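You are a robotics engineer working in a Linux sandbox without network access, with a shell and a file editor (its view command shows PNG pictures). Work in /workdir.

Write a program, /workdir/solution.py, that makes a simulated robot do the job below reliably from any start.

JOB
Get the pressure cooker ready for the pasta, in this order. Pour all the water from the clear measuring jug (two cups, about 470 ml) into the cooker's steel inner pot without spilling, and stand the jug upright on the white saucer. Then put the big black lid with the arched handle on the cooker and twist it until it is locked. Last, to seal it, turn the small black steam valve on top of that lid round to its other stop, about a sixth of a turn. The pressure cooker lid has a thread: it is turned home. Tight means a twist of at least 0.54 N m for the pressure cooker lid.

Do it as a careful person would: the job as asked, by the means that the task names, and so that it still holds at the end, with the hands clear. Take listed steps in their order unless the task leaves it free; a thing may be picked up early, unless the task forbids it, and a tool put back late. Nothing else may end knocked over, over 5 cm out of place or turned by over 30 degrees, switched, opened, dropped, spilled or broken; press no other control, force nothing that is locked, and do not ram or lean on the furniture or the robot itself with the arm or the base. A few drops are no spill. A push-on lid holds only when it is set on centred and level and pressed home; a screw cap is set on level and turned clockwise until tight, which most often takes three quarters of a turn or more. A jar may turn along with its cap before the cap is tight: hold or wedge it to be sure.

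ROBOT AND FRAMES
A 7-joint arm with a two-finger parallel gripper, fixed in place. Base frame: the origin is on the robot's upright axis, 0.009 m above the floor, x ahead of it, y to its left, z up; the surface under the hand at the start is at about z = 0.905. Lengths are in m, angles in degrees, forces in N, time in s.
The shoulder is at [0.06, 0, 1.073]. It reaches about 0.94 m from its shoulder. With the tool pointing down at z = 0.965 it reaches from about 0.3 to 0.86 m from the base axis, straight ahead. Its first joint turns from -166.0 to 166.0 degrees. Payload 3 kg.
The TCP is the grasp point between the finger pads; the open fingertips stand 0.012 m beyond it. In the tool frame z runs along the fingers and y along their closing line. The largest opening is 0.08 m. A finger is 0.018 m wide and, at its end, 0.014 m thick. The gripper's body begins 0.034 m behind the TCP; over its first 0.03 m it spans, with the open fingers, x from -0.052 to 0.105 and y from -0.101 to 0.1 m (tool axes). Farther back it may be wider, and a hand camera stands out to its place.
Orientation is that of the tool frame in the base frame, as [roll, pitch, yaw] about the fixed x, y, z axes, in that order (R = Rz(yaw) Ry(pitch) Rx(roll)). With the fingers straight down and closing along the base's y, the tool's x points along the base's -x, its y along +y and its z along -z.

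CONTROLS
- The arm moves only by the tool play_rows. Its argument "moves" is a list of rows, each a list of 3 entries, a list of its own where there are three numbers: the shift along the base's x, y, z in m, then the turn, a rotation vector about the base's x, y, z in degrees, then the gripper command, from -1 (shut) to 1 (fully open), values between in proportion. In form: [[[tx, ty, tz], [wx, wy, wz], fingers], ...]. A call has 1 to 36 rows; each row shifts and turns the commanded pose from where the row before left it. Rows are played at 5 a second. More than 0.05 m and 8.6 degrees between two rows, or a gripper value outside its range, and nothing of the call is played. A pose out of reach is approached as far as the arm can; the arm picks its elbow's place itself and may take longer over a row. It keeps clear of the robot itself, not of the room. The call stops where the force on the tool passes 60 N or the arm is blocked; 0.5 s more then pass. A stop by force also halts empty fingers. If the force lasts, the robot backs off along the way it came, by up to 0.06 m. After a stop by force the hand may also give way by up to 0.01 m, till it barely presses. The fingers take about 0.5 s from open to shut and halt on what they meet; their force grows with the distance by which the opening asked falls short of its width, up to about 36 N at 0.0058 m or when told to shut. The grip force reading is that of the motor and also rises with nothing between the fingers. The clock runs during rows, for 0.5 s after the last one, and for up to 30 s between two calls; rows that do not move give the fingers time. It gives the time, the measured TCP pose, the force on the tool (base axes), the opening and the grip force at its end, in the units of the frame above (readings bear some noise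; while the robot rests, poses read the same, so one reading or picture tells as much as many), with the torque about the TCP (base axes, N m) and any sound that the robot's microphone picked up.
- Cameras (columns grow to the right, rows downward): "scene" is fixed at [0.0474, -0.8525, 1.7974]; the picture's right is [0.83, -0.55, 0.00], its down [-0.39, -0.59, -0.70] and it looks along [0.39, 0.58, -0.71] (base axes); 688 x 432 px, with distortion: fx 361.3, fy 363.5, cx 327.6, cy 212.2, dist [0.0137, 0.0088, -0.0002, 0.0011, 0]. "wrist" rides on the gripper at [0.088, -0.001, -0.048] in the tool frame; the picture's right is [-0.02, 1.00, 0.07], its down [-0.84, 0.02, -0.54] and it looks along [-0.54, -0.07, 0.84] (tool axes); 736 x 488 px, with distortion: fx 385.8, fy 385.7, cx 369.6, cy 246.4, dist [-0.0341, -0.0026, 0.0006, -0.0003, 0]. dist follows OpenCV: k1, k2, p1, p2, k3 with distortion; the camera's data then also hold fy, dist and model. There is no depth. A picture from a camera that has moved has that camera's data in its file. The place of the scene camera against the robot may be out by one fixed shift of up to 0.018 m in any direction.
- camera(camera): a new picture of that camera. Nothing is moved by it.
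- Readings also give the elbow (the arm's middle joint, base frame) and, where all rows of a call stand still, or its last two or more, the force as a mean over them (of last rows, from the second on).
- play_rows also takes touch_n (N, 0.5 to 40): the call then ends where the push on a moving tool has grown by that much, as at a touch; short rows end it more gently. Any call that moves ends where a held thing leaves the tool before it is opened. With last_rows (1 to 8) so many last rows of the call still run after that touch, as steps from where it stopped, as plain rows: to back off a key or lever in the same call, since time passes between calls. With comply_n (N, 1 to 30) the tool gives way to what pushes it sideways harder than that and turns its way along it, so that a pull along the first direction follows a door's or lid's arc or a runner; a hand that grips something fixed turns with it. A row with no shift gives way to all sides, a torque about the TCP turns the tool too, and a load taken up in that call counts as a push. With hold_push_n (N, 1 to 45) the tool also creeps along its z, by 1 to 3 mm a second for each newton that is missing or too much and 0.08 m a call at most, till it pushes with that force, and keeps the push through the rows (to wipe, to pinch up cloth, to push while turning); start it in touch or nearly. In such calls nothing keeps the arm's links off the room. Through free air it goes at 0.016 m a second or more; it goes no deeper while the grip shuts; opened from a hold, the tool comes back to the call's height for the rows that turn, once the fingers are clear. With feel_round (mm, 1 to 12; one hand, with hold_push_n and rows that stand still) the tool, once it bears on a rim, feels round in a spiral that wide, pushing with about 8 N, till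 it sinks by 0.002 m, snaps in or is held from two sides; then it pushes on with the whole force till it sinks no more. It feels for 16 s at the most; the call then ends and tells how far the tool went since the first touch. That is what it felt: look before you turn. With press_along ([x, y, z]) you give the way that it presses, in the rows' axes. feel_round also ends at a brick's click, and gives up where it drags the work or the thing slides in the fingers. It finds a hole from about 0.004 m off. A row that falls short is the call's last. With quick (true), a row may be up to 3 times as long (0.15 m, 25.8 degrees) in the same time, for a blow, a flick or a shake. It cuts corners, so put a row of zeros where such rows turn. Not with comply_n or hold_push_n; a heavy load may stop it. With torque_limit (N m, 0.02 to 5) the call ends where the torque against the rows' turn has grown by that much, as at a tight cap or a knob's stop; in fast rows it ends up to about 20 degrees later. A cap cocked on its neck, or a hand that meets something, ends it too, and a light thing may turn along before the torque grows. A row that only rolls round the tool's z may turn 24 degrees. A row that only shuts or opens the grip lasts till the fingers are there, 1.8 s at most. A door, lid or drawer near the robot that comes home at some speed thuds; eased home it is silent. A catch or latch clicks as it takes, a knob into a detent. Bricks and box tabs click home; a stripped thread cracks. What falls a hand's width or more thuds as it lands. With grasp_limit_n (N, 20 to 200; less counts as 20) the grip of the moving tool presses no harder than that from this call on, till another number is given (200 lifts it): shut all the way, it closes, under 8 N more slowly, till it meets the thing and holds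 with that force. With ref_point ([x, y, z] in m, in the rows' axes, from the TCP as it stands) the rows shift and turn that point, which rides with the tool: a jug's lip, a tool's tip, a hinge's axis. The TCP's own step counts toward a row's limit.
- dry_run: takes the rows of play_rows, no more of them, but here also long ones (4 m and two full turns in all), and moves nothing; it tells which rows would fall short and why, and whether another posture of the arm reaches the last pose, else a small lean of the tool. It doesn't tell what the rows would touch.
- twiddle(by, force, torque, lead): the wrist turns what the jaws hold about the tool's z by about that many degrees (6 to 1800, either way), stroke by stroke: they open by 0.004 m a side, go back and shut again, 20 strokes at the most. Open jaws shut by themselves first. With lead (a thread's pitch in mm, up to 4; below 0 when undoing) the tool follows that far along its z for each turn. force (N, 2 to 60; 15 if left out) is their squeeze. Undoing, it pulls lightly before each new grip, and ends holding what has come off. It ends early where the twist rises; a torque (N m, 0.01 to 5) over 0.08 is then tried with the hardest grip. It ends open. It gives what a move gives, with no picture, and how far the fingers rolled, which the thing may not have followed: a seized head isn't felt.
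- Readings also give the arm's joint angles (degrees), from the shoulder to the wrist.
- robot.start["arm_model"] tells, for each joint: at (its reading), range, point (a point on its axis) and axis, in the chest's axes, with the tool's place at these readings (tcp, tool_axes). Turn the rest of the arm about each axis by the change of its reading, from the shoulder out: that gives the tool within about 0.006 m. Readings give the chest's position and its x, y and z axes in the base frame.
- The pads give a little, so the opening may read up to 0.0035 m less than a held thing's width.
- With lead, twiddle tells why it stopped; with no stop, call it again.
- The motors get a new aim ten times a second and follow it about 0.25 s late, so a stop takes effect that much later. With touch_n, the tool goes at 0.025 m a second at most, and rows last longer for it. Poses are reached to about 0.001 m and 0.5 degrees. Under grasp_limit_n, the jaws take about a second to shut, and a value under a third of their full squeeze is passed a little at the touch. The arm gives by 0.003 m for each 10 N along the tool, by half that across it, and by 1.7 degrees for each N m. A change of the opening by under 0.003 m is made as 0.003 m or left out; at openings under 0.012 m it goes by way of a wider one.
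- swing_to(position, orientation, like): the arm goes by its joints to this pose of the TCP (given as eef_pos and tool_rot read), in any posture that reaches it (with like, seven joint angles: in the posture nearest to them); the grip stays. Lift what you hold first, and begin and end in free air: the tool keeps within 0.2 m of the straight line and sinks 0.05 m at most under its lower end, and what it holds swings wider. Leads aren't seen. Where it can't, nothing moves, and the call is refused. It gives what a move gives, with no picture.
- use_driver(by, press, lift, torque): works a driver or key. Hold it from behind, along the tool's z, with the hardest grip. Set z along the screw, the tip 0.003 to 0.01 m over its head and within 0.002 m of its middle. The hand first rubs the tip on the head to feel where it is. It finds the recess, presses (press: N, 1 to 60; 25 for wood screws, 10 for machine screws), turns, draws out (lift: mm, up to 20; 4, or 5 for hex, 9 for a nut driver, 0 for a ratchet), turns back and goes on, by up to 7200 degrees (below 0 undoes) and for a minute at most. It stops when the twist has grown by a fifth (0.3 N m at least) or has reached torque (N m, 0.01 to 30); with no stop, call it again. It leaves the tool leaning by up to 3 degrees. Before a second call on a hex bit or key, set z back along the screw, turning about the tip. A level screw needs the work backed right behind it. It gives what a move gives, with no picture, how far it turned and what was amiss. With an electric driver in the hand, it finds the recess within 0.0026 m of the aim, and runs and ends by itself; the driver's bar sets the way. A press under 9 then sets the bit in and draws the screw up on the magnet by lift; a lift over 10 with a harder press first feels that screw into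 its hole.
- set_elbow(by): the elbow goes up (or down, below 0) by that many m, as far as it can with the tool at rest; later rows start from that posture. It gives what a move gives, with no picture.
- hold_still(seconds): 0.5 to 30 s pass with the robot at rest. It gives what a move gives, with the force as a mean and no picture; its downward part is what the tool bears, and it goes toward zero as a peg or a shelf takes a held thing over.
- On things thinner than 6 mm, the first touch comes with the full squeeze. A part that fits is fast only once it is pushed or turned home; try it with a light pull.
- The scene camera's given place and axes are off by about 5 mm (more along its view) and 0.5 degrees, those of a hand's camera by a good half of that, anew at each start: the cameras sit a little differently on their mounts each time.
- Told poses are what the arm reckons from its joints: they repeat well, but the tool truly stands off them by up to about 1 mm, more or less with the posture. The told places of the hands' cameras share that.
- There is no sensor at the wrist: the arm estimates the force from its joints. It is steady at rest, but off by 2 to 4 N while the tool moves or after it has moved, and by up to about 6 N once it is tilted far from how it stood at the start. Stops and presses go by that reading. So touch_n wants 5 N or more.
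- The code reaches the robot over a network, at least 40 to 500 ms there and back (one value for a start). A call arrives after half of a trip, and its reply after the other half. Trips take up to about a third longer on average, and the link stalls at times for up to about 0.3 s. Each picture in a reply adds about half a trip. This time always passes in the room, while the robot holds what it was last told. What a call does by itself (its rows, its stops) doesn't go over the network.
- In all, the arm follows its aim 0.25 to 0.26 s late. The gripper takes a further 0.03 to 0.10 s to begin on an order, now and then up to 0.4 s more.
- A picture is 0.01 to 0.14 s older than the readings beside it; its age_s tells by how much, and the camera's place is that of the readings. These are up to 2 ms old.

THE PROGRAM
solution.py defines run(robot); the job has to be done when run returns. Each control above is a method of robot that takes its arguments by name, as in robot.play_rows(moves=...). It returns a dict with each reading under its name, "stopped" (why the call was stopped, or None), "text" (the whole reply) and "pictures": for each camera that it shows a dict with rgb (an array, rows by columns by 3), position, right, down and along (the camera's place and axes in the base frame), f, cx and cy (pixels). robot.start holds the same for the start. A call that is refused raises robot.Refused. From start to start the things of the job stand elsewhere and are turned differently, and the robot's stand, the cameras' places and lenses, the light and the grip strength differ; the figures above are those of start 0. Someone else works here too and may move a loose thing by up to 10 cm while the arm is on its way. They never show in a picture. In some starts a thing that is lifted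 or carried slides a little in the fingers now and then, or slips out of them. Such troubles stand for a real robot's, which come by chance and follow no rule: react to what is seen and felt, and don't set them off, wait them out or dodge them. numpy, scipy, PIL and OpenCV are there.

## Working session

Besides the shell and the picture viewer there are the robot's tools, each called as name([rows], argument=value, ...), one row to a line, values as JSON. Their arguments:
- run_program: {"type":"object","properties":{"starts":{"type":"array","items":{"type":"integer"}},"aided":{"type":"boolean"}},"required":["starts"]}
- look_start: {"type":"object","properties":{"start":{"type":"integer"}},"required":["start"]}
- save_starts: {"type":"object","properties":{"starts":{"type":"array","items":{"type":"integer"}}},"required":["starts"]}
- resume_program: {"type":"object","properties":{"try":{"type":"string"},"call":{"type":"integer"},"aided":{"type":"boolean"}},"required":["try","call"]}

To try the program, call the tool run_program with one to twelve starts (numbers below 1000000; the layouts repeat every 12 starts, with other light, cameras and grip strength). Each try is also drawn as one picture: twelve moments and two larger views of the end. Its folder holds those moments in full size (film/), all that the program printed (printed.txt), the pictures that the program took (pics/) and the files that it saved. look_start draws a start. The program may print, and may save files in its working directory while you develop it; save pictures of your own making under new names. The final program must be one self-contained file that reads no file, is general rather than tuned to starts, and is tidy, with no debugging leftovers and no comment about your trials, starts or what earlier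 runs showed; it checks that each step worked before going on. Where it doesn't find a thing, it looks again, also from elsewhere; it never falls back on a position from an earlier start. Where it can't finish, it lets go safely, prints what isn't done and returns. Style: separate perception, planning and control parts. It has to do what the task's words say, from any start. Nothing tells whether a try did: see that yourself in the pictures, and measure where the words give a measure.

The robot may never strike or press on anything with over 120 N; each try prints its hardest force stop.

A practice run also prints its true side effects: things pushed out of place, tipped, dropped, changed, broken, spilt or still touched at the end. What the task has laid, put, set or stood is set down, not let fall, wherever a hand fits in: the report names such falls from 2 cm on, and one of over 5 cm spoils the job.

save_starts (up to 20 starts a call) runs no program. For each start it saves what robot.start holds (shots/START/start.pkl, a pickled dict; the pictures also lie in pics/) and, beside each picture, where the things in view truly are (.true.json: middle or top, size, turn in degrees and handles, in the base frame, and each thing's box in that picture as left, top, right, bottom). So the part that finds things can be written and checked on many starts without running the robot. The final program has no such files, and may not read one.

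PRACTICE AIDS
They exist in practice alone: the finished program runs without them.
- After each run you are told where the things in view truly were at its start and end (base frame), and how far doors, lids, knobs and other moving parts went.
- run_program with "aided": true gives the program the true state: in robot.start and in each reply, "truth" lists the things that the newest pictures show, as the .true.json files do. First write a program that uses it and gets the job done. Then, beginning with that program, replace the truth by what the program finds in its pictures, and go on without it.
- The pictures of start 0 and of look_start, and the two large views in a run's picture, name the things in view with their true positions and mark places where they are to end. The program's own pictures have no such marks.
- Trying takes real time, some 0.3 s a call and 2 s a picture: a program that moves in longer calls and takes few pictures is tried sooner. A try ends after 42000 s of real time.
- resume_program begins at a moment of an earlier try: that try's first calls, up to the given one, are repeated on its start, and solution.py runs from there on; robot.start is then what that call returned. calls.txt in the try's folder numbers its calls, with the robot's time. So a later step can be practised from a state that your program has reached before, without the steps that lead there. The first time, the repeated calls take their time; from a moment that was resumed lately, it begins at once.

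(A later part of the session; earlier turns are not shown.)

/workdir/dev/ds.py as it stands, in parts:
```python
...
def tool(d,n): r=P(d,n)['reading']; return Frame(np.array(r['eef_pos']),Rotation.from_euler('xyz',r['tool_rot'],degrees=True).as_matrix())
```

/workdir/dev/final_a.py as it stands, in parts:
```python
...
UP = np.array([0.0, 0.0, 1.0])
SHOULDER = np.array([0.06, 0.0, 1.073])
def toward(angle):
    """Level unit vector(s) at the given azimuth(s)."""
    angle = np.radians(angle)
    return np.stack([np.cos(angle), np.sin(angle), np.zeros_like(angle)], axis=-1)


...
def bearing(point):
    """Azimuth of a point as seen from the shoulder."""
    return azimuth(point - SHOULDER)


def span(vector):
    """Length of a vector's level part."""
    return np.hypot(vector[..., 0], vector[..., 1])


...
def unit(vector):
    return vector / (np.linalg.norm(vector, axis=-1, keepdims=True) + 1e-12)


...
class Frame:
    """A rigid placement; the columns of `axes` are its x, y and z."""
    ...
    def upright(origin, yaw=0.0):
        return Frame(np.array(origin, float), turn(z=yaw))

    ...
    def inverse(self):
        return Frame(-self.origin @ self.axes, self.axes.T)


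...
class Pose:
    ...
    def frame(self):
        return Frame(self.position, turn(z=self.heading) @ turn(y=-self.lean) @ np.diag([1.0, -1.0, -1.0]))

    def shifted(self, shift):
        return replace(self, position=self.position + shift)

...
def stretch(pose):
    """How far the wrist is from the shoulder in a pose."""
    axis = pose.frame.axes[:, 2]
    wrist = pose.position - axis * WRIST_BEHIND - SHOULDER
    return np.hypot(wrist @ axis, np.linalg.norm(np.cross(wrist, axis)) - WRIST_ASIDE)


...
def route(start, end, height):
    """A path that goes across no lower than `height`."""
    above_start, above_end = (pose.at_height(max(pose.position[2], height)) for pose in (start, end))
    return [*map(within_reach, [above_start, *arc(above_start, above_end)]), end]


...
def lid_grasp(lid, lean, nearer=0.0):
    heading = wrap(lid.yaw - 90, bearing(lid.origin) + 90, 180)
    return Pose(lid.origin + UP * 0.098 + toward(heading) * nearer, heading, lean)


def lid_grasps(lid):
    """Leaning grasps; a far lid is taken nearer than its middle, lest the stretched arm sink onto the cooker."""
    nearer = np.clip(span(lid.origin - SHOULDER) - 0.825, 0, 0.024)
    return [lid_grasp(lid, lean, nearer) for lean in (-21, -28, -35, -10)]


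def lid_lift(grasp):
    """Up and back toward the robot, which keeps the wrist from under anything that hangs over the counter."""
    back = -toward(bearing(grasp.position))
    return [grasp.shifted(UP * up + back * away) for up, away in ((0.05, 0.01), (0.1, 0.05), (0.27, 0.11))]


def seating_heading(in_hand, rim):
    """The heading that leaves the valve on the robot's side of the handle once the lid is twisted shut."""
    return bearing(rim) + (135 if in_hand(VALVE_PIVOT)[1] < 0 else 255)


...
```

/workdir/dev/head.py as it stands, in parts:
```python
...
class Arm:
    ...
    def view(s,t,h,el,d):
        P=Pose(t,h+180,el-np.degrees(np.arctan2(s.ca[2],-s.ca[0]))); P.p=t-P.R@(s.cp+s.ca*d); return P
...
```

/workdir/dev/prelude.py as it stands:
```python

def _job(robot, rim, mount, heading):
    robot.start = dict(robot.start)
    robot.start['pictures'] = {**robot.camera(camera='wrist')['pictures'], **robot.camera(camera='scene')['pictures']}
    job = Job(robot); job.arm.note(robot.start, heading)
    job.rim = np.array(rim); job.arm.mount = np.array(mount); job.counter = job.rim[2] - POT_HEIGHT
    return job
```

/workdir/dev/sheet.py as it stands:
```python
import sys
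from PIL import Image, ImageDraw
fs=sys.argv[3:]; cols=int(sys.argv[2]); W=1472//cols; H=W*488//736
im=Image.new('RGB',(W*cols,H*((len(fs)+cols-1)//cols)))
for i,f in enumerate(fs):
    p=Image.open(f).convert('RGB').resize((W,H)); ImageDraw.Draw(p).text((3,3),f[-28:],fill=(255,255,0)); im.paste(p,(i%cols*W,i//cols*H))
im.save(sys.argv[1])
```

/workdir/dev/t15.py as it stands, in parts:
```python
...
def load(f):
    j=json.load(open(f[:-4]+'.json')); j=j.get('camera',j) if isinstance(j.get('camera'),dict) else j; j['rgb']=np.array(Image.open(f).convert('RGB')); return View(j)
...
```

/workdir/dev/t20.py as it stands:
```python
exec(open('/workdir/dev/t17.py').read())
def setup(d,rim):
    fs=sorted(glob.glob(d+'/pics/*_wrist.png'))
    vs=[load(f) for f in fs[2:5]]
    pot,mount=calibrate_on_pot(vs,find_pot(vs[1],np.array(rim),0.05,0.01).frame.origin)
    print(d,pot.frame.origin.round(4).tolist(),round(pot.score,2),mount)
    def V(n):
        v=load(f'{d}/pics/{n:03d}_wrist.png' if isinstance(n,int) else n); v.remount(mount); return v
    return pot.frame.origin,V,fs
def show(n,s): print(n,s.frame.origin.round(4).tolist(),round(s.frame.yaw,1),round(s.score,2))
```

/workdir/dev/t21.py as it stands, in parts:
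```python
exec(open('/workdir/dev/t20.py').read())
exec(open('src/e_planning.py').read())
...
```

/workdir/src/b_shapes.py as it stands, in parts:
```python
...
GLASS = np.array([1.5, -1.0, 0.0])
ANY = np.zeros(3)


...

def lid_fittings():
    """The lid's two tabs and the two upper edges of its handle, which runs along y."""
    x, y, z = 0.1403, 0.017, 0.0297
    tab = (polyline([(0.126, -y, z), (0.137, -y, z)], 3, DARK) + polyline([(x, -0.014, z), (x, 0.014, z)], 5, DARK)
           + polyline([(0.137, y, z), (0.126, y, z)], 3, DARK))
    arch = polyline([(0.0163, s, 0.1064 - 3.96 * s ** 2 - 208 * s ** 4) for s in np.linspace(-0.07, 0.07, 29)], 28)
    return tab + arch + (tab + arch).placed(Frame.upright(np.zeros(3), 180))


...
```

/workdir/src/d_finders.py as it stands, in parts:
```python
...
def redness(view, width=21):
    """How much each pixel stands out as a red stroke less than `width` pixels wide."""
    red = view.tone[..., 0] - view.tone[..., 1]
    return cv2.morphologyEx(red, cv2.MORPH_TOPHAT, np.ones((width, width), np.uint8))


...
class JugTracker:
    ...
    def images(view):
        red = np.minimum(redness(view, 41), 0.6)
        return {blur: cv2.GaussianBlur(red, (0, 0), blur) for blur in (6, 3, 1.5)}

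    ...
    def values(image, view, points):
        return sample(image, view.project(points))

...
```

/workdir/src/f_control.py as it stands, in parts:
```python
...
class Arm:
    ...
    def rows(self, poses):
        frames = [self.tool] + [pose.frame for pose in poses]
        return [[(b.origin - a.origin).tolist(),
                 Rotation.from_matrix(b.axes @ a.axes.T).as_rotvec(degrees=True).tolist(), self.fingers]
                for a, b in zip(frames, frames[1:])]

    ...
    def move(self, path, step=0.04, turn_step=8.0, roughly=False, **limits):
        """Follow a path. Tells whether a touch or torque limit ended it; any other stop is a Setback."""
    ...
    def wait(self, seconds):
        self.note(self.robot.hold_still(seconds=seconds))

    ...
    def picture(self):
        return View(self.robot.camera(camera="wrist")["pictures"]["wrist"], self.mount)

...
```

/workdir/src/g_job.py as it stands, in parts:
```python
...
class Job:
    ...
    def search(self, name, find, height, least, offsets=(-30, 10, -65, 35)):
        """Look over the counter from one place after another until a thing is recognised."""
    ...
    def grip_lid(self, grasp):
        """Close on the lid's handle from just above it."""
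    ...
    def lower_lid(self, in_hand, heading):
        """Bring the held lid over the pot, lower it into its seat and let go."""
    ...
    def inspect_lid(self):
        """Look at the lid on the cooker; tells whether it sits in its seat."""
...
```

```bash
cd /workdir && python3 - <<'E'
p='src/d_finders.py'; s=open(p).read()
s=s.replace('''    red = view.tone[..., 0] - view.tone[..., 1]
    return cv2.morphologyEx(red, cv2.MORPH_TOPHAT''','''    return cv2.morphologyEx(view.tone @ CRIMSON, cv2.MORPH_TOPHAT''').replace('redness(view, 41), 0.6)','redness(view, 41), 0.5)')
open(p,'w').write(s)
p='src/b_shapes.py'; s=open(p).read()
s=s.replace('''ANY = np.zeros(3)
''','''CRIMSON = np.array([0.7, -1.0, 0.3], np.float32)
ANY = np.zeros(3)
''')
open(p,'w').write(s)
E
cat > dev/fk.py <<'E'
import numpy as np
DH=[(0,.333,0),(0,0,-90),(0,.316,90),(.0825,0,90),(-.0825,.384,-90),(0,0,90),(.088,0,90)]
def frames(q):
    q=np.radians(np.array(q,float)*[1,1,1,-1,1,1,1]); T=np.eye(4); T[:3,3]=[.06,0,.74]; out=[]
    for (a,d,al),t in zip(DH,q):
        al=np.radians(al); ca,sa,c,s=np.cos(al),np.sin(al),np.cos(t),np.sin(t)
        T=T@np.array([[c,-s,0,a],[s*ca,c*ca,-sa,-d*sa],[s*sa,c*sa,ca,d*ca],[0,0,0,1]]); out.append(T)
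    return out
def tcp(q): return (frames(q)[-1]@[0,0,.207,1])[:3]
# capsules in link frames: (link, a, b, radius)
CAPS={'fore':(4,[0,0,-.33],[0,0,-.22],.058),'plate':(4,[0,.06,-.2],[0,.09,-.05],.035),'wrist':(4,[0,-.0,0],[0,.085,0],.05),'elbow':(3,[0,0,-.06],[0,0,.06],.058),'upper':(2,[0,0,-.25],[0,0,-.07],.06)}
def clear(q,rim):
    F=frames(q); res={}
    for n,(l,a,b,r) in CAPS.items():
        P=np.linspace(a,b,15)@F[l][:3,:3].T+F[l][:3,3]
        rad=np.hypot(*(P[:,:2]-rim[:2]).T)
        res[n]=np.min(np.hypot(np.maximum(rad-.118,0),np.maximum(P[:,2]-rim[2],0)))-r
    return res
E
cat > /tmp/a.py <<'E'
exec(open('/workdir/dev/fk.py').read())
import glob,re
for d in sorted(glob.glob('runs/01[5-9]*')+glob.glob('runs/02[1235]*')):
    rim=None; first=True; lid=None
    for l in open(d+'/printed.txt'):
        if 'calibrate' in l: rim=np.array(re.search(r'\[(.*?)\]',l).group(1).split(),float)
        if 'orient_lid' in l: lid=np.array(re.search(r'\[(.*?)\]',l).group(1).split(),float); yaw=float(l.split('yaw')[1])
        m=re.match(r'\d+ [\d.]+ (grip_lid|take_lid) \[(.*?)\].* M \[.*?\] (\S+) \S+ \[(.*?)\]',l)
        if m and rim is not None and lid is not None:
            p=np.array(m.group(2).split(),float); q=np.array(m.group(4).split(),float)
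            if p[2]<1.045 and float(m.group(3))>.05:
                b=lambda x:np.degrees(np.arctan2(x[1],x[0]-.06)); r=lambda x:np.hypot(x[1],x[0]-.06)
                print(d[5:],'z %.3f'%(rim[2]-.231),'lid r %.3f pot r %.3f db %.1f head %.0f'%(r(lid),r(rim),b(rim)-b(lid),(yaw-90-b(lid)+90)%180-90),'short %.1f'%((p[2]-lid[2]-.098)*1000),q.astype(int),((tcp(q)-p)*1000).round(0),{k:int(v*1000) for k,v in clear(q,rim).items() if v<.08})
E
python3 /tmp/a.py
```

```text
017_start24 z 0.905 lid r 0.866 pot r 0.551 db 19.4 head -27 short 39.9 [ -2  70 -75  52  62  70  12] [-93. 104. -64.] {'fore': 3, 'plate': 24, 'wrist': 47, 'elbow': 46}
017_start30 z 0.910 lid r 0.809 pot r 0.487 db 20.4 head -25 short 0.6 [ 23  48 -35  70  20  50  17] [-285.   52.  -15.] {'fore': 47, 'plate': 19, 'wrist': 53, 'elbow': 38}
019_start25 z 0.910 lid r 0.813 pot r 0.514 db 22.6 head -29 short 0.8 [ 14  44   0  68 -14  51  39] [-270.  -85.   -5.] {'fore': 73, 'plate': 14, 'wrist': 32}
019_start26 z 0.912 lid r 0.842 pot r 0.520 db 19.3 head -25 short 0.7 [ -2  48   9  62 -20  53  36] [-266.  -54.  -20.] {'fore': 58, 'plate': 2, 'wrist': 21}
019_start27 z 0.912 lid r 0.793 pot r 0.475 db 21.4 head -25 short -0.2 [ -3  39   5  77 -18  47  36] [-306.  -46.   14.] {'plate': 17, 'wrist': 37}
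019_start28 z 0.920 lid r 0.815 pot r 0.490 db 19.8 head -24 short -1.1 [ -3  45  14  67 -24  52  37] [-266.  -77.  -14.] {'fore': 64, 'plate': 11, 'wrist': 37}
019_start29 z 0.909 lid r 0.814 pot r 0.467 db 16.8 head -19 short -0.2 [ -7  43   7  70 -16  48  29] [-300.  -23.    4.] {'fore': 64, 'plate': 20, 'wrist': 41, 'elbow': 77}
019_start31 z 0.918 lid r 0.808 pot r 0.487 db 20.5 head -24 short 0.9 [ -4  42   7  71 -18  50  35] [-288.  -43.   -4.] {'fore': 70, 'plate': 15, 'wrist': 37}
019_start32 z 0.922 lid r 0.849 pot r 0.537 db 20.2 head -27 short 0.8 [-44  48   6  60 -18  55  37] [-212.  144.  -26.] {'fore': 56, 'plate': -2, 'wrist': 11}
019_start33 z 0.916 lid r 0.815 pot r 0.507 db 21.6 head -28 short 0.2 [ -6  45  12  66 -24  53  41] [-264.  -65.  -10.] {'plate': 20, 'wrist': 41}
019_start35 z 0.912 lid r 0.870 pot r 0.534 db 17.0 head -22 short 6.5 [-48  55  12  49 -22  58  33] [-194.  131.  -41.] {'fore': 37, 'plate': -1, 'wrist': 16, 'elbow': 67}
021_start34 z 0.923 lid r 0.828 pot r 0.501 db 19.1 head -24 short -0.0 [-33  47 -13  63   0  52  26] [-208.  182.  -23.] {'fore': 41, 'plate': 8, 'wrist': 40, 'elbow': 49}
023_start34 z 0.923 lid r 0.828 pot r 0.501 db 19.1 head -24 short 0.7 [-34  46 -12  64  -1  51  26] [-217.  181.  -17.] {'fore': 46, 'plate': 12, 'wrist': 40, 'elbow': 55}
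023_start34 z 0.923 lid r 0.830 pot r 0.501 db 19.1 head -23 short -0.0 [-28  48 -22  63   9  52  22] [-198.  192.  -24.] {'fore': 39, 'plate': 12, 'wrist': 46, 'elbow': 40}
023_start36 z 0.905 lid r 0.866 pot r 0.551 db 19.4 head -27 short 7.0 [-40  54  14  51 -25  58  39] [-216.   94.  -31.] {'fore': 61, 'plate': 5, 'wrist': 15}
025_start37 z 0.911 lid r 0.813 pot r 0.514 db 22.6 head -29 short -0.1 [  3  45  17  67 -28  53  44] [-243. -109.   -4.] {'plate': 20, 'wrist': 33}
025_start40 z 0.920 lid r 0.817 pot r 0.491 db 19.7 head -24 short 0.7 [ -4  45  16  66 -25  53  37] [-259.  -74.  -12.] {'fore': 69, 'plate': 17, 'wrist': 37}
025_start44 z 0.922 lid r 0.849 pot r 0.537 db 20.2 head -27 short 9.8 [-51  48  18  59 -28  57  42] [-209.  120.  -24.] {'fore': 74, 'plate': 11, 'wrist': 16}
025_start44 z 0.922 lid r 0.849 pot r 0.537 db 20.1 head -27 short 4.6 [-47  48  10  60 -21  56  39] [-216.  133.  -30.] {'fore': 63, 'plate': 2, 'wrist': 15}
025_start47 z 0.912 lid r 0.870 pot r 0.534 db 16.9 head -23 short 4.1 [-42  54  -1  50  -9  57  29] [-190.  150.  -37.] {'fore': 34, 'plate': 3, 'wrist': 21, 'elbow': 59}
```

```bash
cd /workdir && python3 - <<'E'
import pickle,numpy as np
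s=pickle.load(open('shots/0/start.pkl','rb'))
m=s['arm_model']
print(m if not isinstance(m,dict) else '\n'.join(f'{k}: {v}' for k,v in m.items()))
print(s['joint angles'],s['elbow'])
E
```

```text
at: [-56.85, -13.59, -3.0, 87.51, -0.74, 106.04, -59.97]
range: [[-164.0, 164.0], [-99.0, 99.0], [-164.0, 164.0], [6.0, 174.0], [-164.0, 164.0], [-33.0, 179.0], [-209.0, 119.0]]
point: [[0.06, 0.0, 0.0], [0.06, 0.0, 0.0], [0.0194, 0.0622, 0.3072], [0.0596, -0.0072, 0.3265], [0.2319, -0.3075, 0.5121], [0.2319, -0.3075, 0.5121], [0.276, -0.3837, 0.4051]]
axis: [[0.0, 0.0, 1.0], [0.8373, 0.5468, 0.0], [-0.1285, 0.1967, 0.972], [0.8639, 0.5035, 0.0123], [0.4809, -0.832, 0.2768], [0.8658, 0.5004, -0.0001], [0.0001, -0.0004, -1.0]]
slides: [False, False, False, False, False, False, False]
tcp: [0.276, -0.3837, 0.3051]
tool_axes: [[-1.0, 0.0, -0.0001], [0.0, 1.0, -0.0004], [0.0001, -0.0004, -1.0]]
[-56.9, -13.6, -3.0, 87.5, -0.7, 106.0, -60.0] [0.06, -0.007, 1.3998]
```

```bash
cd /workdir && sed -i 's/\*\[1,1,1,-1,1,1,1\])/*[1,1,1,-1,1,-1,1]+[0,0,0,0,0,180,45])/' dev/fk.py && python3 /tmp/a.py; ls runs/025_start44/film runs/023_start36/film runs/025_start47/film
```

```text
017_start24 z 0.905 lid r 0.866 pot r 0.551 db 19.4 head -27 short 39.9 [ -2  70 -75  52  62  70  12] [-3. -4. -1.] {'fore': 3, 'plate': 24, 'wrist': 47, 'elbow': 46}
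017_start30 z 0.910 lid r 0.809 pot r 0.487 db 20.4 head -25 short 0.6 [ 23  48 -35  70  20  50  17] [ 0.  6. -1.] {'fore': 47, 'plate': 19, 'wrist': 53, 'elbow': 38}
019_start25 z 0.910 lid r 0.813 pot r 0.514 db 22.6 head -29 short 0.8 [ 14  44   0  68 -14  51  39] [-3.  9. -2.] {'fore': 73, 'plate': 14, 'wrist': 32}
019_start26 z 0.912 lid r 0.842 pot r 0.520 db 19.3 head -25 short 0.7 [ -2  48   9  62 -20  53  36] [-1. -1. -6.] {'fore': 58, 'plate': 2, 'wrist': 21}
019_start27 z 0.912 lid r 0.793 pot r 0.475 db 21.4 head -25 short -0.2 [ -3  39   5  77 -18  47  36] [-2. -4. -5.] {'plate': 17, 'wrist': 37}
019_start28 z 0.920 lid r 0.815 pot r 0.490 db 19.8 head -24 short -1.1 [ -3  45  14  67 -24  52  37] [ 0. -1. -6.] {'fore': 64, 'plate': 11, 'wrist': 37}
019_start29 z 0.909 lid r 0.814 pot r 0.467 db 16.8 head -19 short -0.2 [ -7  43   7  70 -16  48  29] [ 0. -0.  4.] {'fore': 64, 'plate': 20, 'wrist': 41, 'elbow': 77}
019_start31 z 0.918 lid r 0.808 pot r 0.487 db 20.5 head -24 short 0.9 [ -4  42   7  71 -18  50  35] [-2. -2. -5.] {'fore': 70, 'plate': 15, 'wrist': 37}
019_start32 z 0.922 lid r 0.849 pot r 0.537 db 20.2 head -27 short 0.8 [-44  48   6  60 -18  55  37] [ 3.  3. -5.] {'fore': 56, 'plate': -2, 'wrist': 11}
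019_start33 z 0.916 lid r 0.815 pot r 0.507 db 21.6 head -28 short 0.2 [ -6  45  12  66 -24  53  41] [  1. -11.   1.] {'plate': 20, 'wrist': 41}
019_start35 z 0.912 lid r 0.870 pot r 0.534 db 17.0 head -22 short 6.5 [-48  55  12  49 -22  58  33] [ 1. -1. -2.] {'fore': 37, 'plate': -1, 'wrist': 16, 'elbow': 67}
021_start34 z 0.923 lid r 0.828 pot r 0.501 db 19.1 head -24 short -0.0 [-33  47 -13  63   0  52  26] [-1. -0. -5.] {'fore': 41, 'plate': 8, 'wrist': 40, 'elbow': 49}
023_start34 z 0.923 lid r 0.828 pot r 0.501 db 19.1 head -24 short 0.7 [-34  46 -12  64  -1  51  26] [-5. -6.  0.] {'fore': 46, 'plate': 12, 'wrist': 40, 'elbow': 55}
023_start34 z 0.923 lid r 0.830 pot r 0.501 db 19.1 head -23 short -0.0 [-28  48 -22  63   9  52  22] [-4. -5. -1.] {'fore': 39, 'plate': 12, 'wrist': 46, 'elbow': 40}
023_start36 z 0.905 lid r 0.866 pot r 0.551 db 19.4 head -27 short 7.0 [-40  54  14  51 -25  58  39] [0. 0. 4.] {'fore': 61, 'plate': 5, 'wrist': 15}
025_start37 z 0.911 lid r 0.813 pot r 0.514 db 22.6 head -29 short -0.1 [  3  45  17  67 -28  53  44] [1. 8. 5.] {'plate': 20, 'wrist': 33}
025_start40 z 0.920 lid r 0.817 pot r 0.491 db 19.7 head -24 short 0.7 [ -4  45  16  66 -25  53  37] [-0.  3.  2.] {'fore': 69, 'plate': 17, 'wrist': 37}
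025_start44 z 0.922 lid r 0.849 pot r 0.537 db 20.2 head -27 short 9.8 [-51  48  18  59 -28  57  42] [3. 1. 7.] {'fore': 74, 'plate': 11, 'wrist': 16}
025_start44 z 0.922 lid r 0.849 pot r 0.537 db 20.1 head -27 short 4.6 [-47  48  10  60 -21  56  39] [-5. -2. -8.] {'fore': 63, 'plate': 2, 'wrist': 15}
025_start47 z 0.912 lid r 0.870 pot r 0.534 db 16.9 head -23 short 4.1 [-42  54  -1  50  -9  57  29] [-2. -2.  0.] {'fore': 34, 'plate': 3, 'wrist': 21, 'elbow': 59}
runs/023_start36/film:
00_0s.png
01_18s.png
02_57s.png
03_72s.png
04_98s.png
05_128s.png
06_156s.png
07_191s.png
08_228s.png
09_263s.png
10_340s.png
11_378s.png

runs/025_start44/film:
00_0s.png
01_20s.png
02_44s.png
03_67s.png
04_78s.png
05_95s.png
06_131s.png
07_150s.png
08_173s.png
09_207s.png
10_247s.png
11_281s.png

runs/025_start47/film:
00_0s.png
01_18s.png
02_40s.png
03_67s.png
04_81s.png
05_98s.png
06_125s.png
07_142s.png
08_171s.png
09_221s.png
10_258s.png
11_297s.png
```

```bash
cd /workdir && cat >> dev/fk.py <<'E'
from scipy.optimize import least_squares as _ls
from scipy.spatial.transform import Rotation as _R
def toolframe(q):
    T=frames(q)[-1]; return (T@[0,0,.207,1])[:3], T[:3,:3]@_OFF
_q0=[-56.85,-13.59,-3.0,87.51,-0.74,106.04,-59.97]; _OFF=frames(_q0)[-1][:3,:3].T@np.diag([-1.,1,-1])
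def ik(p,A,q0,j3=None):
    q0=np.array(q0,float)
    def f(q):
        a,B=toolframe(q)
        return np.concatenate([(a-p)*1000,_R.from_matrix(B@A.T).as_rotvec(degrees=True)*3,(q-q0)*.02,[] if j3 is None else [q[2]-j3]])
    r=_ls(f,q0); return r.x,np.linalg.norm(r.fun[:3])
E
cat > /tmp/a.py <<'E'
exec(open('/workdir/dev/fk.py').read())
for n in 'a_geometry b_shapes e_planning'.split(): exec(open(f'/workdir/src/{n}.py').read())
import glob,re,pickle
cases=[]
for d in sorted(glob.glob('runs/019*')+glob.glob('runs/02[1235]*')):
    rim=None; first=True; lid=None
    for l in open(d+'/printed.txt'):
        if 'calibrate' in l: rim=np.array(re.search(r'\[(.*?)\]',l).group(1).split(),float)
        if 'orient_lid' in l: lid=np.array(re.search(r'\[(.*?)\]',l).group(1).split(),float); yaw=float(l.split('yaw')[1])
        m=re.match(r'\d+ [\d.]+ (grip_lid|take_lid) \[(.*?)\].* M \[.*?\] (\S+) \S+ \[(.*?)\]',l)
        if m and rim is not None and lid is not None:
            p=np.array(m.group(2).split(),float); q=np.array(m.group(4).split(),float)
            if p[2]<1.045 and float(m.group(3))>.05:
                g=lid_grasps(Frame.upright(lid,yaw))[0]; q,e=ik(p,g.frame.axes,q)
                print(d[5:],'short %.1f'%((p[2]-lid[2]-.098)*1000),q.round(),{k:round(v*1000) for k,v in clear(q,rim).items() if v<.05})
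                cases.append((d,rim,lid,yaw,q))
pickle.dump(cases,open('dev/lidcases.pkl','wb'))
for d,rim,lid,yaw,q in cases:
  if d[-11:] in('023_start36','019_start32','025_start47'):
    print(d)
    for nearer in (0.024,0.04):
      for lean in (-5,-10,-15,-21,-28):
        g=lid_grasp(Frame.upright(lid,yaw),lean,nearer); o=[]
        for j3 in (-20,0,20,45):
            x,e=ik(g.position,g.frame.axes,q,j3); o.append('%3d'%(min(clear(x,rim).values())*1000)+('!' if e>1 else ' '))
        print('  ',nearer,lean,'stretch %.3f j4 %.0f'%(stretch(g),x[3]),*o)
E
python3 /tmp/a.py
```

```text
019_start25 short 0.8 [ 13.  44.  -0.  68. -14.  51.  38.] {'plate': 19, 'wrist': 37}
019_start26 short 0.7 [ -2.  48.   9.  62. -20.  53.  36.] {'plate': 6, 'wrist': 22}
019_start27 short -0.2 [ -3.  39.   5.  77. -17.  47.  36.] {'plate': 21, 'wrist': 38}
019_start28 short -1.1 [ -3.  44.  14.  67. -24.  52.  37.] {'plate': 15, 'wrist': 37}
019_start29 short -0.2 [ -7.  43.   7.  70. -16.  48.  29.] {'plate': 18, 'wrist': 42}
019_start31 short 0.9 [ -4.  42.   7.  71. -18.  50.  35.] {'plate': 18, 'wrist': 38}
019_start32 short 0.8 [-44.  48.   6.  60. -18.  55.  38.] {'plate': 2, 'wrist': 14}
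019_start33 short 0.2 [ -6.  45.  13.  66. -24.  53.  41.] {'plate': 17, 'wrist': 36}
019_start35 short 6.5 [-48.  55.  12.  48. -22.  59.  32.] {'fore': 39, 'plate': 3, 'wrist': 19}
021_start34 short -0.0 [-33.  47. -13.  63.   0.  52.  26.] {'fore': 45, 'plate': 12, 'wrist': 41}
023_start34 short 0.7 [-34.  46. -12.  63.  -1.  52.  26.] {'fore': 46, 'plate': 13, 'wrist': 40}
023_start34 short -0.0 [-28.  48. -22.  63.   9.  52.  22.] {'fore': 40, 'plate': 13, 'wrist': 45, 'elbow': 41}
023_start36 short 7.0 [-40.  55.  14.  49. -25.  60.  38.] {'plate': 4, 'wrist': 17}
025_start37 short -0.1 [  3.  45.  17.  68. -28.  53.  44.] {'plate': 21, 'wrist': 36}
025_start40 short 0.7 [ -4.  45.  16.  66. -25.  53.  37.] {'plate': 16, 'wrist': 38}
025_start44 short 9.8 [-51.  49.  18.  58. -28.  58.  41.] {'plate': 9, 'wrist': 17}
025_start44 short 4.6 [-47.  48.  10.  59. -21.  56.  39.] {'plate': 5, 'wrist': 15}
025_start47 short 4.1 [-42.  54.  -1.  50.  -9.  57.  29.] {'fore': 33, 'plate': 2, 'wrist': 21}
runs/019_start32
   0.024 -5 stretch 0.739 j4 26  13!  23!  21!  18!
   0.024 -10 stretch 0.722 j4 26   9!  17!  16!  11!
   0.024 -15 stretch 0.707 j4 46  18   18   18   17 
   0.024 -21 stretch 0.689 j4 58   2    1    1    3 
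   0.024 -28 stretch 0.670 j4 66 -23  -24  -21  -11 
   0.04 -5 stretch 0.725 j4 26  14!  26!  25!  20!
   0.04 -10 stretch 0.709 j4 44  29   30   29   27 
   0.04 -15 stretch 0.693 j4 56  18   17   16   16 
   0.04 -21 stretch 0.675 j4 64   0   -1   -2   -1 
   0.04 -28 stretch 0.656 j4 72 -22  -23  -24  -19 
runs/023_start36
   0.024 -5 stretch 0.752 j4 26  14!  20!  19!  15!
   0.024 -10 stretch 0.736 j4 26  10!  14!  13!   8!
   0.024 -15 stretch 0.720 j4 26   6    7    5    1 
   0.024 -21 stretch 0.703 j4 49   0    0   -1    0 
   0.024 -28 stretch 0.684 j4 59 -24  -25  -23  -14 
   0.04 -5 stretch 0.738 j4 26  16!  25!  23!  18!
   0.04 -10 stretch 0.722 j4 26  12!  18!  17!  12!
   0.04 -15 stretch 0.706 j4 46  15   15   14   12 
   0.04 -21 stretch 0.689 j4 57  -1   -2   -3   -4 
   0.04 -28 stretch 0.670 j4 66 -22  -23  -25  -22 
runs/025_start47
   0.024 -5 stretch 0.756 j4 26   1!   9!  16!   9!
   0.024 -10 stretch 0.739 j4 26  -1!   6!  10!   4!
   0.024 -15 stretch 0.722 j4 26  -4!   2!   3!  -1!
   0.024 -21 stretch 0.704 j4 48   1   -1   -3   -6 
   0.024 -28 stretch 0.684 j4 59 -21  -25  -27  -25 
   0.04 -5 stretch 0.741 j4 26   4!  12!  18!  14!
   0.04 -10 stretch 0.724 j4 26   2!   9!  14!   9!
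   0.04 -15 stretch 0.708 j4 45  16   14   12    8 
   0.04 -21 stretch 0.690 j4 57   0   -2   -4   -8 
   0.04 -28 stretch 0.670 j4 66 -21  -23  -25  -30 
```

```bash
cd /workdir && python3 dev/sheet.py /tmp/s.png 2 runs/024_start40/pics/{000_scene,055_wrist,063_wrist}.png runs/024_start37/film/07_171s.png; python3 - <<'E'
import json,glob
for s in (0,4,8,11):
    T={}
    for f in glob.glob(f'/workdir/shots/{s}/pics/*.true.json'):
        for t in json.load(open(f))['things']: T[t['name']]=t
    print(s,[(n,t.get('centre'),t.get('size')) for n,t in T.items() if 'key' not in n and 'flap' not in n and n not in('measuring jug','saucer','inner pot','steam valve')])
E
```

```text
0 [('pressure cooker', [0.586, -0.153, 1.02], [0.28, 0.241, 0.23]), ('open pasta box', [0.285, -0.602, 0.997], [0.125, 0.046, 0.185])]
4 [('pressure cooker', [0.504, 0.2, 1.035], [0.28, 0.241, 0.23])]
8 [('pressure cooker', [0.55, -0.211, 1.037], [0.28, 0.241, 0.23]), ('kettle plug', [0.776, 0.199, 1.18], [0.026, 0.028, 0.044]), ('kettle lid', [0.839, 0.003, 1.136], None)]
11 [('pressure cooker', [0.53, -0.246, 1.027], [0.28, 0.241, 0.23])]
```

View /tmp/s.png

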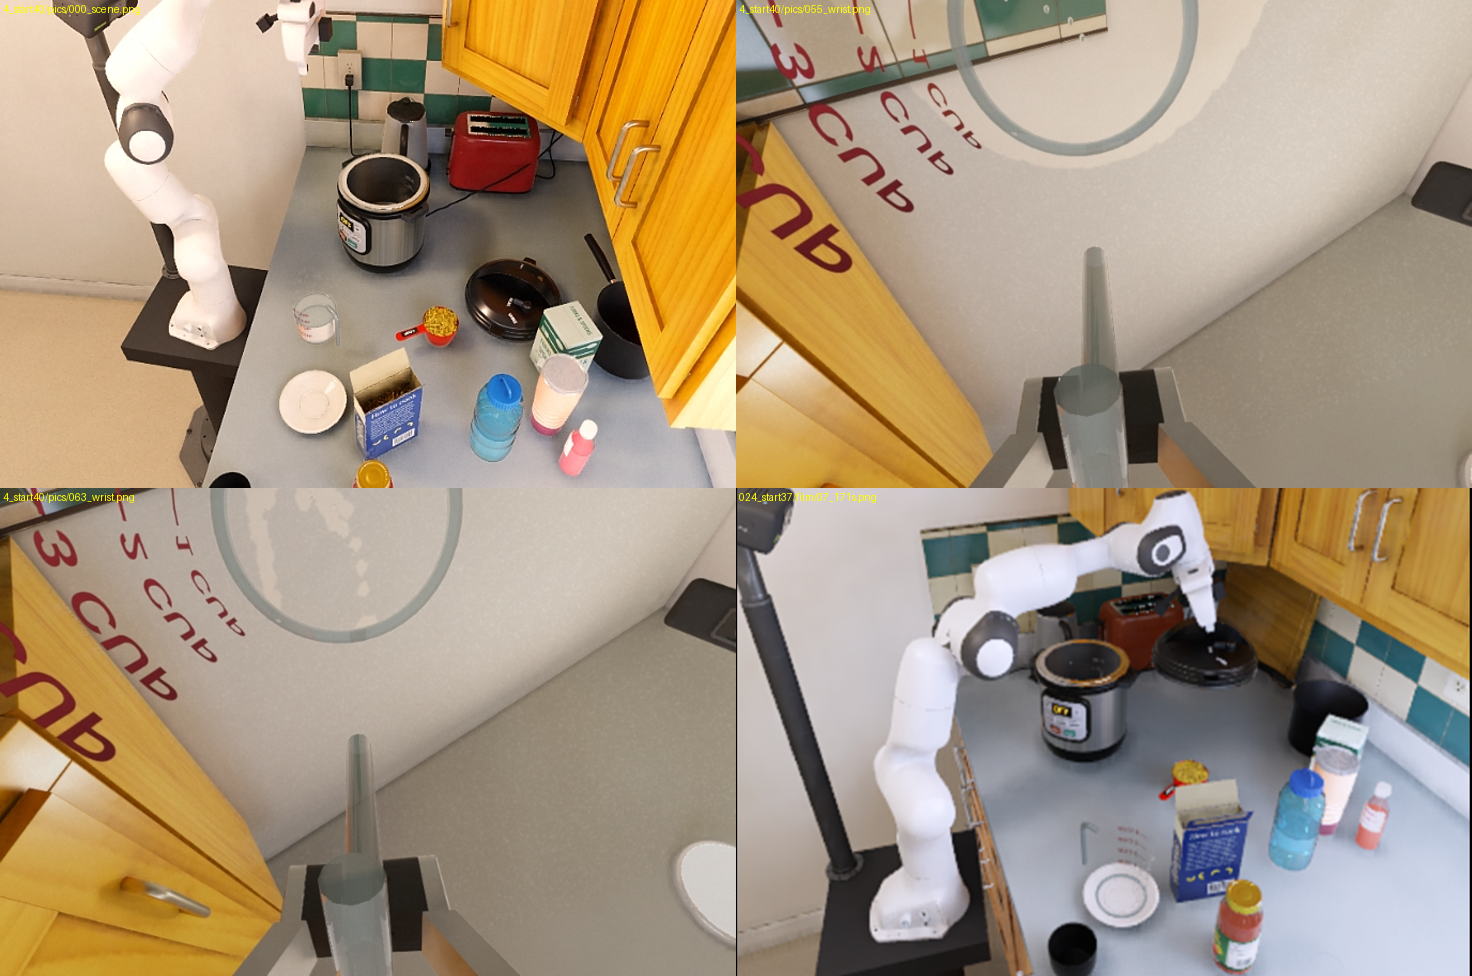

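```bash
cd /workdir && cat > /tmp/a.py <<'E'
exec(open('/workdir/dev/t20.py').read())
def ray(v,px):
    p=cv2.undistortPoints(np.array([[px]],float),np.array([[v.focal[0],0,v.centre[0]],[0,v.focal[1],v.centre[1]],[0,0,1]]),np.array(v.distortion,float))[0,0]
    return v.camera.origin,v.camera.axes@np.array([*p,1])
v=load('runs/024_start40/pics/000_scene.png'); print(v.size)
k=v.size/np.array([736,488])
lid=np.array([0.873,0.069,0.92])
for h in (0.38,0.42,0.46,0.5):
    out=[]
    for px in ((443,63),(583,140),(668,420)):
        o,d=ray(v,np.array(px)*k); p=o+d*(0.92+h-o[2])/d[2]; out.append(p)
    print(h,*[p[:2] for p in out],'diag',round(span(out[0]-out[1]),3),'radial',[round(span(p-SHOULDER),2) for p in out],[round(bearing(p)) for p in out],'lid',span(lid-SHOULDER),bearing(lid))
A=np.zeros((3,3));b=np.zeros(3)
for n,px in ((55,(36,122)),(63,(12,49))):
    o,d=ray(load(f'runs/024_start40/pics/0{n}_wrist.png'),px); d=unit(d)
    for t in (0.5,0.6,0.7): print(n,o+t*d)
E
python3 /tmp/a.py
```

```text
[688 432]
0.38 [0.625 0.56 ] [0.984 0.25 ] [ 1.04  -0.441] diag 0.474 radial [np.float64(0.8), np.float64(0.96), np.float64(1.07)] [45, 15, -24] lid 0.8159227904648821 4.851116095301558
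0.42 [0.628 0.48 ] [0.967 0.187] [ 1.02  -0.467] diag 0.449 radial [np.float64(0.74), np.float64(0.93), np.float64(1.07)] [40, 12, -26] lid 0.8159227904648821 4.851116095301558
0.46 [0.631 0.4  ] [0.951 0.123] [ 1.001 -0.492] diag 0.423 radial [np.float64(0.7), np.float64(0.9), np.float64(1.06)] [35, 8, -28] lid 0.8159227904648821 4.851116095301558
0.5 [0.634 0.32 ] [0.934 0.06 ] [ 0.982 -0.518] diag 0.397 radial [np.float64(0.66), np.float64(0.88), np.float64(1.06)] [29, 4, -29] lid 0.8159227904648821 4.851116095301558
55 [0.589 0.653 1.361]
55 [0.602 0.749 1.386]
55 [0.615 0.845 1.411]
63 [0.589 0.644 1.359]
63 [0.6   0.739 1.387]
63 [0.612 0.835 1.414]
```

```bash
cd /workdir && python3 - <<'E'
p='src/b_shapes.py'; s=open(p).read()
s=s.replace('''def lid_fittings():''','''def arch_top(y):
    """Height of the lid's handle, which runs along y."""
    return 0.1064 - 3.96 * y ** 2 - 208 * y ** 4


def lid_fittings():''').replace("of its handle, which runs along y.","of its handle.").replace("[(0.0163, s, 0.1064 - 3.96 * s ** 2 - 208 * s ** 4) for s","[(0.0163, s, arch_top(s)) for s")
open(p,'w').write(s)
E
cat > /tmp/a.py <<'E'
exec(open('/workdir/dev/fk.py').read())
for n in 'a_geometry b_shapes e_planning'.split(): exec(open(f'/workdir/src/{n}.py').read())
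import pickle
seen=set()
for d,rim,lid,yaw,q in pickle.load(open('dev/lidcases.pkl','rb')):
    k=int(d.split('start')[1])%12
    if k in seen: continue
    seen.add(k); o=[]
    for lean,lim in ((-12,.705),(-14,.705),(-16,.705),(-14,.712)):
        for nearer in np.arange(0,0.07,0.002):
            g=lid_grasp(Frame.upright(lid,yaw),lean,nearer).shifted(UP*(arch_top(nearer)-0.004-0.098))
            if stretch(g)<lim: break
        x,e=ik(g.position,g.frame.axes,q,10)
        o.append('lean %d n %.3f clr %2d j4 %d'%(lean,nearer,min(clear(x,rim).values())*1000,x[3]))
    print(k,'%.3f'%span(lid-SHOULDER),' | '.join(o))
E
python3 /tmp/a.py; grep calibrate runs/025_start44/printed.txt
```

```text
1 0.813 lean -12 n 0.000 clr 47 j4 52 | lean -14 n 0.000 clr 43 j4 56 | lean -16 n 0.000 clr 38 j4 60 | lean -14 n 0.000 clr 43 j4 56
2 0.842 lean -12 n 0.026 clr 31 j4 49 | lean -14 n 0.020 clr 28 j4 50 | lean -16 n 0.012 clr 24 j4 49 | lean -14 n 0.012 clr 27 j4 44
3 0.793 lean -12 n 0.000 clr 53 j4 64 | lean -14 n 0.000 clr 47 j4 67 | lean -16 n 0.000 clr 41 j4 70 | lean -14 n 0.000 clr 47 j4 67
4 0.815 lean -12 n 0.000 clr 41 j4 51 | lean -14 n 0.000 clr 38 j4 55 | lean -16 n 0.000 clr 33 j4 59 | lean -14 n 0.000 clr 38 j4 55
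5 0.814 lean -12 n 0.000 clr 40 j4 54 | lean -14 n 0.000 clr 41 j4 58 | lean -16 n 0.000 clr 37 j4 61 | lean -14 n 0.000 clr 41 j4 58
7 0.808 lean -12 n 0.000 clr 46 j4 56 | lean -14 n 0.000 clr 41 j4 59 | lean -16 n 0.000 clr 36 j4 63 | lean -14 n 0.000 clr 41 j4 59
8 0.849 lean -12 n 0.038 clr 24 j4 50 | lean -14 n 0.030 clr 21 j4 49 | lean -16 n 0.024 clr 17 j4 50 | lean -14 n 0.022 clr 21 j4 42
9 0.815 lean -12 n 0.000 clr 43 j4 50 | lean -14 n 0.000 clr 40 j4 55 | lean -16 n 0.000 clr 35 j4 58 | lean -14 n 0.000 clr 40 j4 55
11 0.870 lean -12 n 0.054 clr 14 j4 49 | lean -14 n 0.048 clr 11 j4 50 | lean -16 n 0.042 clr  8 j4 50 | lean -14 n 0.040 clr 14 j4 43
10 0.828 lean -12 n 0.014 clr 35 j4 50 | lean -14 n 0.006 clr 31 j4 50 | lean -16 n 0.000 clr 27 j4 50 | lean -14 n 0.000 clr 29 j4 45
0 0.866 lean -12 n 0.052 clr 15 j4 50 | lean -14 n 0.046 clr 12 j4 50 | lean -16 n 0.038 clr 10 j4 49 | lean -14 n 0.038 clr 15 j4 43
   calibrate_on_pot [ 0.5536 -0.2111  1.1527] yaw 0.0 score 0.99 ; [-0.0037 -0.0007  0.0054 -0.0176  0.4072  0.1009]
```

```bash
cd /workdir && cat dev/prelude.py > dev/x5.py && cat >> dev/x5.py <<'E'

def _test(robot):
    job = _job(robot, [0.5535, -0.2132, 1.1526], [-0.0037, -0.0007, 0.0054, -0.0176, 0.4072, 0.1009], 130); arm = job.arm
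    lid = Frame.upright([0.678, -0.5822, 0.9219], -160.4); arm.fingers = 0.6
    G = lambda n, lean=-14: lid_grasp(lid, lean, n).shifted(UP * (arch_top(n) - 0.005 - 0.098))
    for n in (0.012, 0.016, 0.02, 0.024, 0.028):
        print(n, stretch(G(n))); robot.dry_run(moves=arm.rows(route(arm.pose, G(n), job.counter)))
    for n in (0.024, 0.02, 0.016):
        g = G(n).shifted(UP * 0.025 - toward(bearing(lid.origin)) * 0.005); print(stretch(g), g.position)
        arm.move([g.shifted(-g.frame.axes[:, 2] * 0.03)], roughly=True); arm.move([g], 0.005, roughly=True)
    grasp = G(0.048)
    arm.move([grasp.shifted(-grasp.frame.axes[:, 2] * 0.06)])
    print(grasp)
    job.grip_lid(grasp)
    in_hand = arm.tool.inverse() @ lid
    arm.move(lid_lift(grasp), 0.012)
    for _ in range(2):
        print((arm.tool @ in_hand).origin); arm.picture(); arm.wait(5)
    job.lower_lid(in_hand, seating_heading(in_hand, job.rim))
    print(job.inspect_lid())
E
dev/build dev/x5.py
```

```text
1285 solution.py
```

resume_program(try="025_start44", call=87, aided=true)

```text
start 44: the program ran to its end; ended at 245 s after 27 calls; force stops 0; side effects: none; picture: runs/026_start44/film.png
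truly, at the start (base frame, m): measuring jug middle [0.251, -0.33, 0.994], turned -104.0 degrees; inner pot middle [0.554, -0.211, 1.077], turned -92.0 degrees; saucer middle [0.019, -0.397, 0.931], turned 43.0 degrees; pressure cooker middle [0.55, -0.211, 1.037], turned -92.0 degrees; steam valve middle [0.64, -0.638, 0.992], turned to 0.0 degrees (shut 0.0, open 60.0); open pasta box front flap middle [0.151, -0.599, 1.129], turned to 125.0 degrees (shut 0.0, open 185.0)
truly, at the end (base frame, m): measuring jug middle [0.028, -0.379, 1.005], turned 63.0 degrees; saucer middle [0.019, -0.397, 0.931], turned 42.0 degrees; pressure cooker middle [0.551, -0.213, 1.037], turned -91.0 degrees; steam valve middle [0.518, -0.271, 1.214], turned to 0.0 degrees (shut 0.0, open 60.0); pressure cooker lid middle [0.555, -0.214, 1.198], turned -158.0 degrees; minus key middle [0.437, -0.172, 1.086], slid to -0.0 (shut 0.0, open 0.002); plus key middle [0.436, -0.251, 1.086], slid to -0.0 (shut 0.0, open 0.002); pressure key middle [0.435, -0.178, 1.052], slid to -0.0 (shut 0.0, open 0.002); saute key middle [0.43, -0.211, 1.052], slid to -0.0 (shut 0.0, open 0.002); warm key middle [0.434, -0.245, 1.052], slid to -0.0 (shut 0.0, open 0.002); stop key middle [0.432, -0.192, 1.026], slid to -0.0 (shut 0.0, open 0.002); start key middle [0.431, -0.231, 1.026], slid to -0.0 (shut 0.0, open 0.002); kettle lid middle [0.839, 0.003, 1.136], turned to -0.0 degrees (shut 0.0, open 82.0)
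truly, parts that move: steam valve turns from 0 (shut) to 60 (open) degrees: 0 at the start, 0 to 0 on the way, 0 at the end; open pasta box front flap turns from 0 (shut) to 185 (open) degrees: 125 at the start, 125 to 125 on the way, 125 at the end; minus key slides from 0 (shut) to 2 (open) mm: -0 at the start, -0 to -0 on the way, -0 at the end; plus key slides from 0 (shut) to 2 (open) mm: -0 at the start, -0 to -0 on the way, -0 at the end; pressure key slides from 0 (shut) to 2 (open) mm: -0 at the start, -0 to -0 on the way, -0 at the end; saute key slides from 0 (shut) to 2 (open) mm: -0 at the start, -0 to -0 on the way, -0 at the end; warm key slides from 0 (shut) to 2 (open) mm: -0 at the start, -0 to -0 on the way, -0 at the end; stop key slides from 0 (shut) to 2 (open) mm: -0 at the start, -0 to -0 on the way, -0 at the end
```

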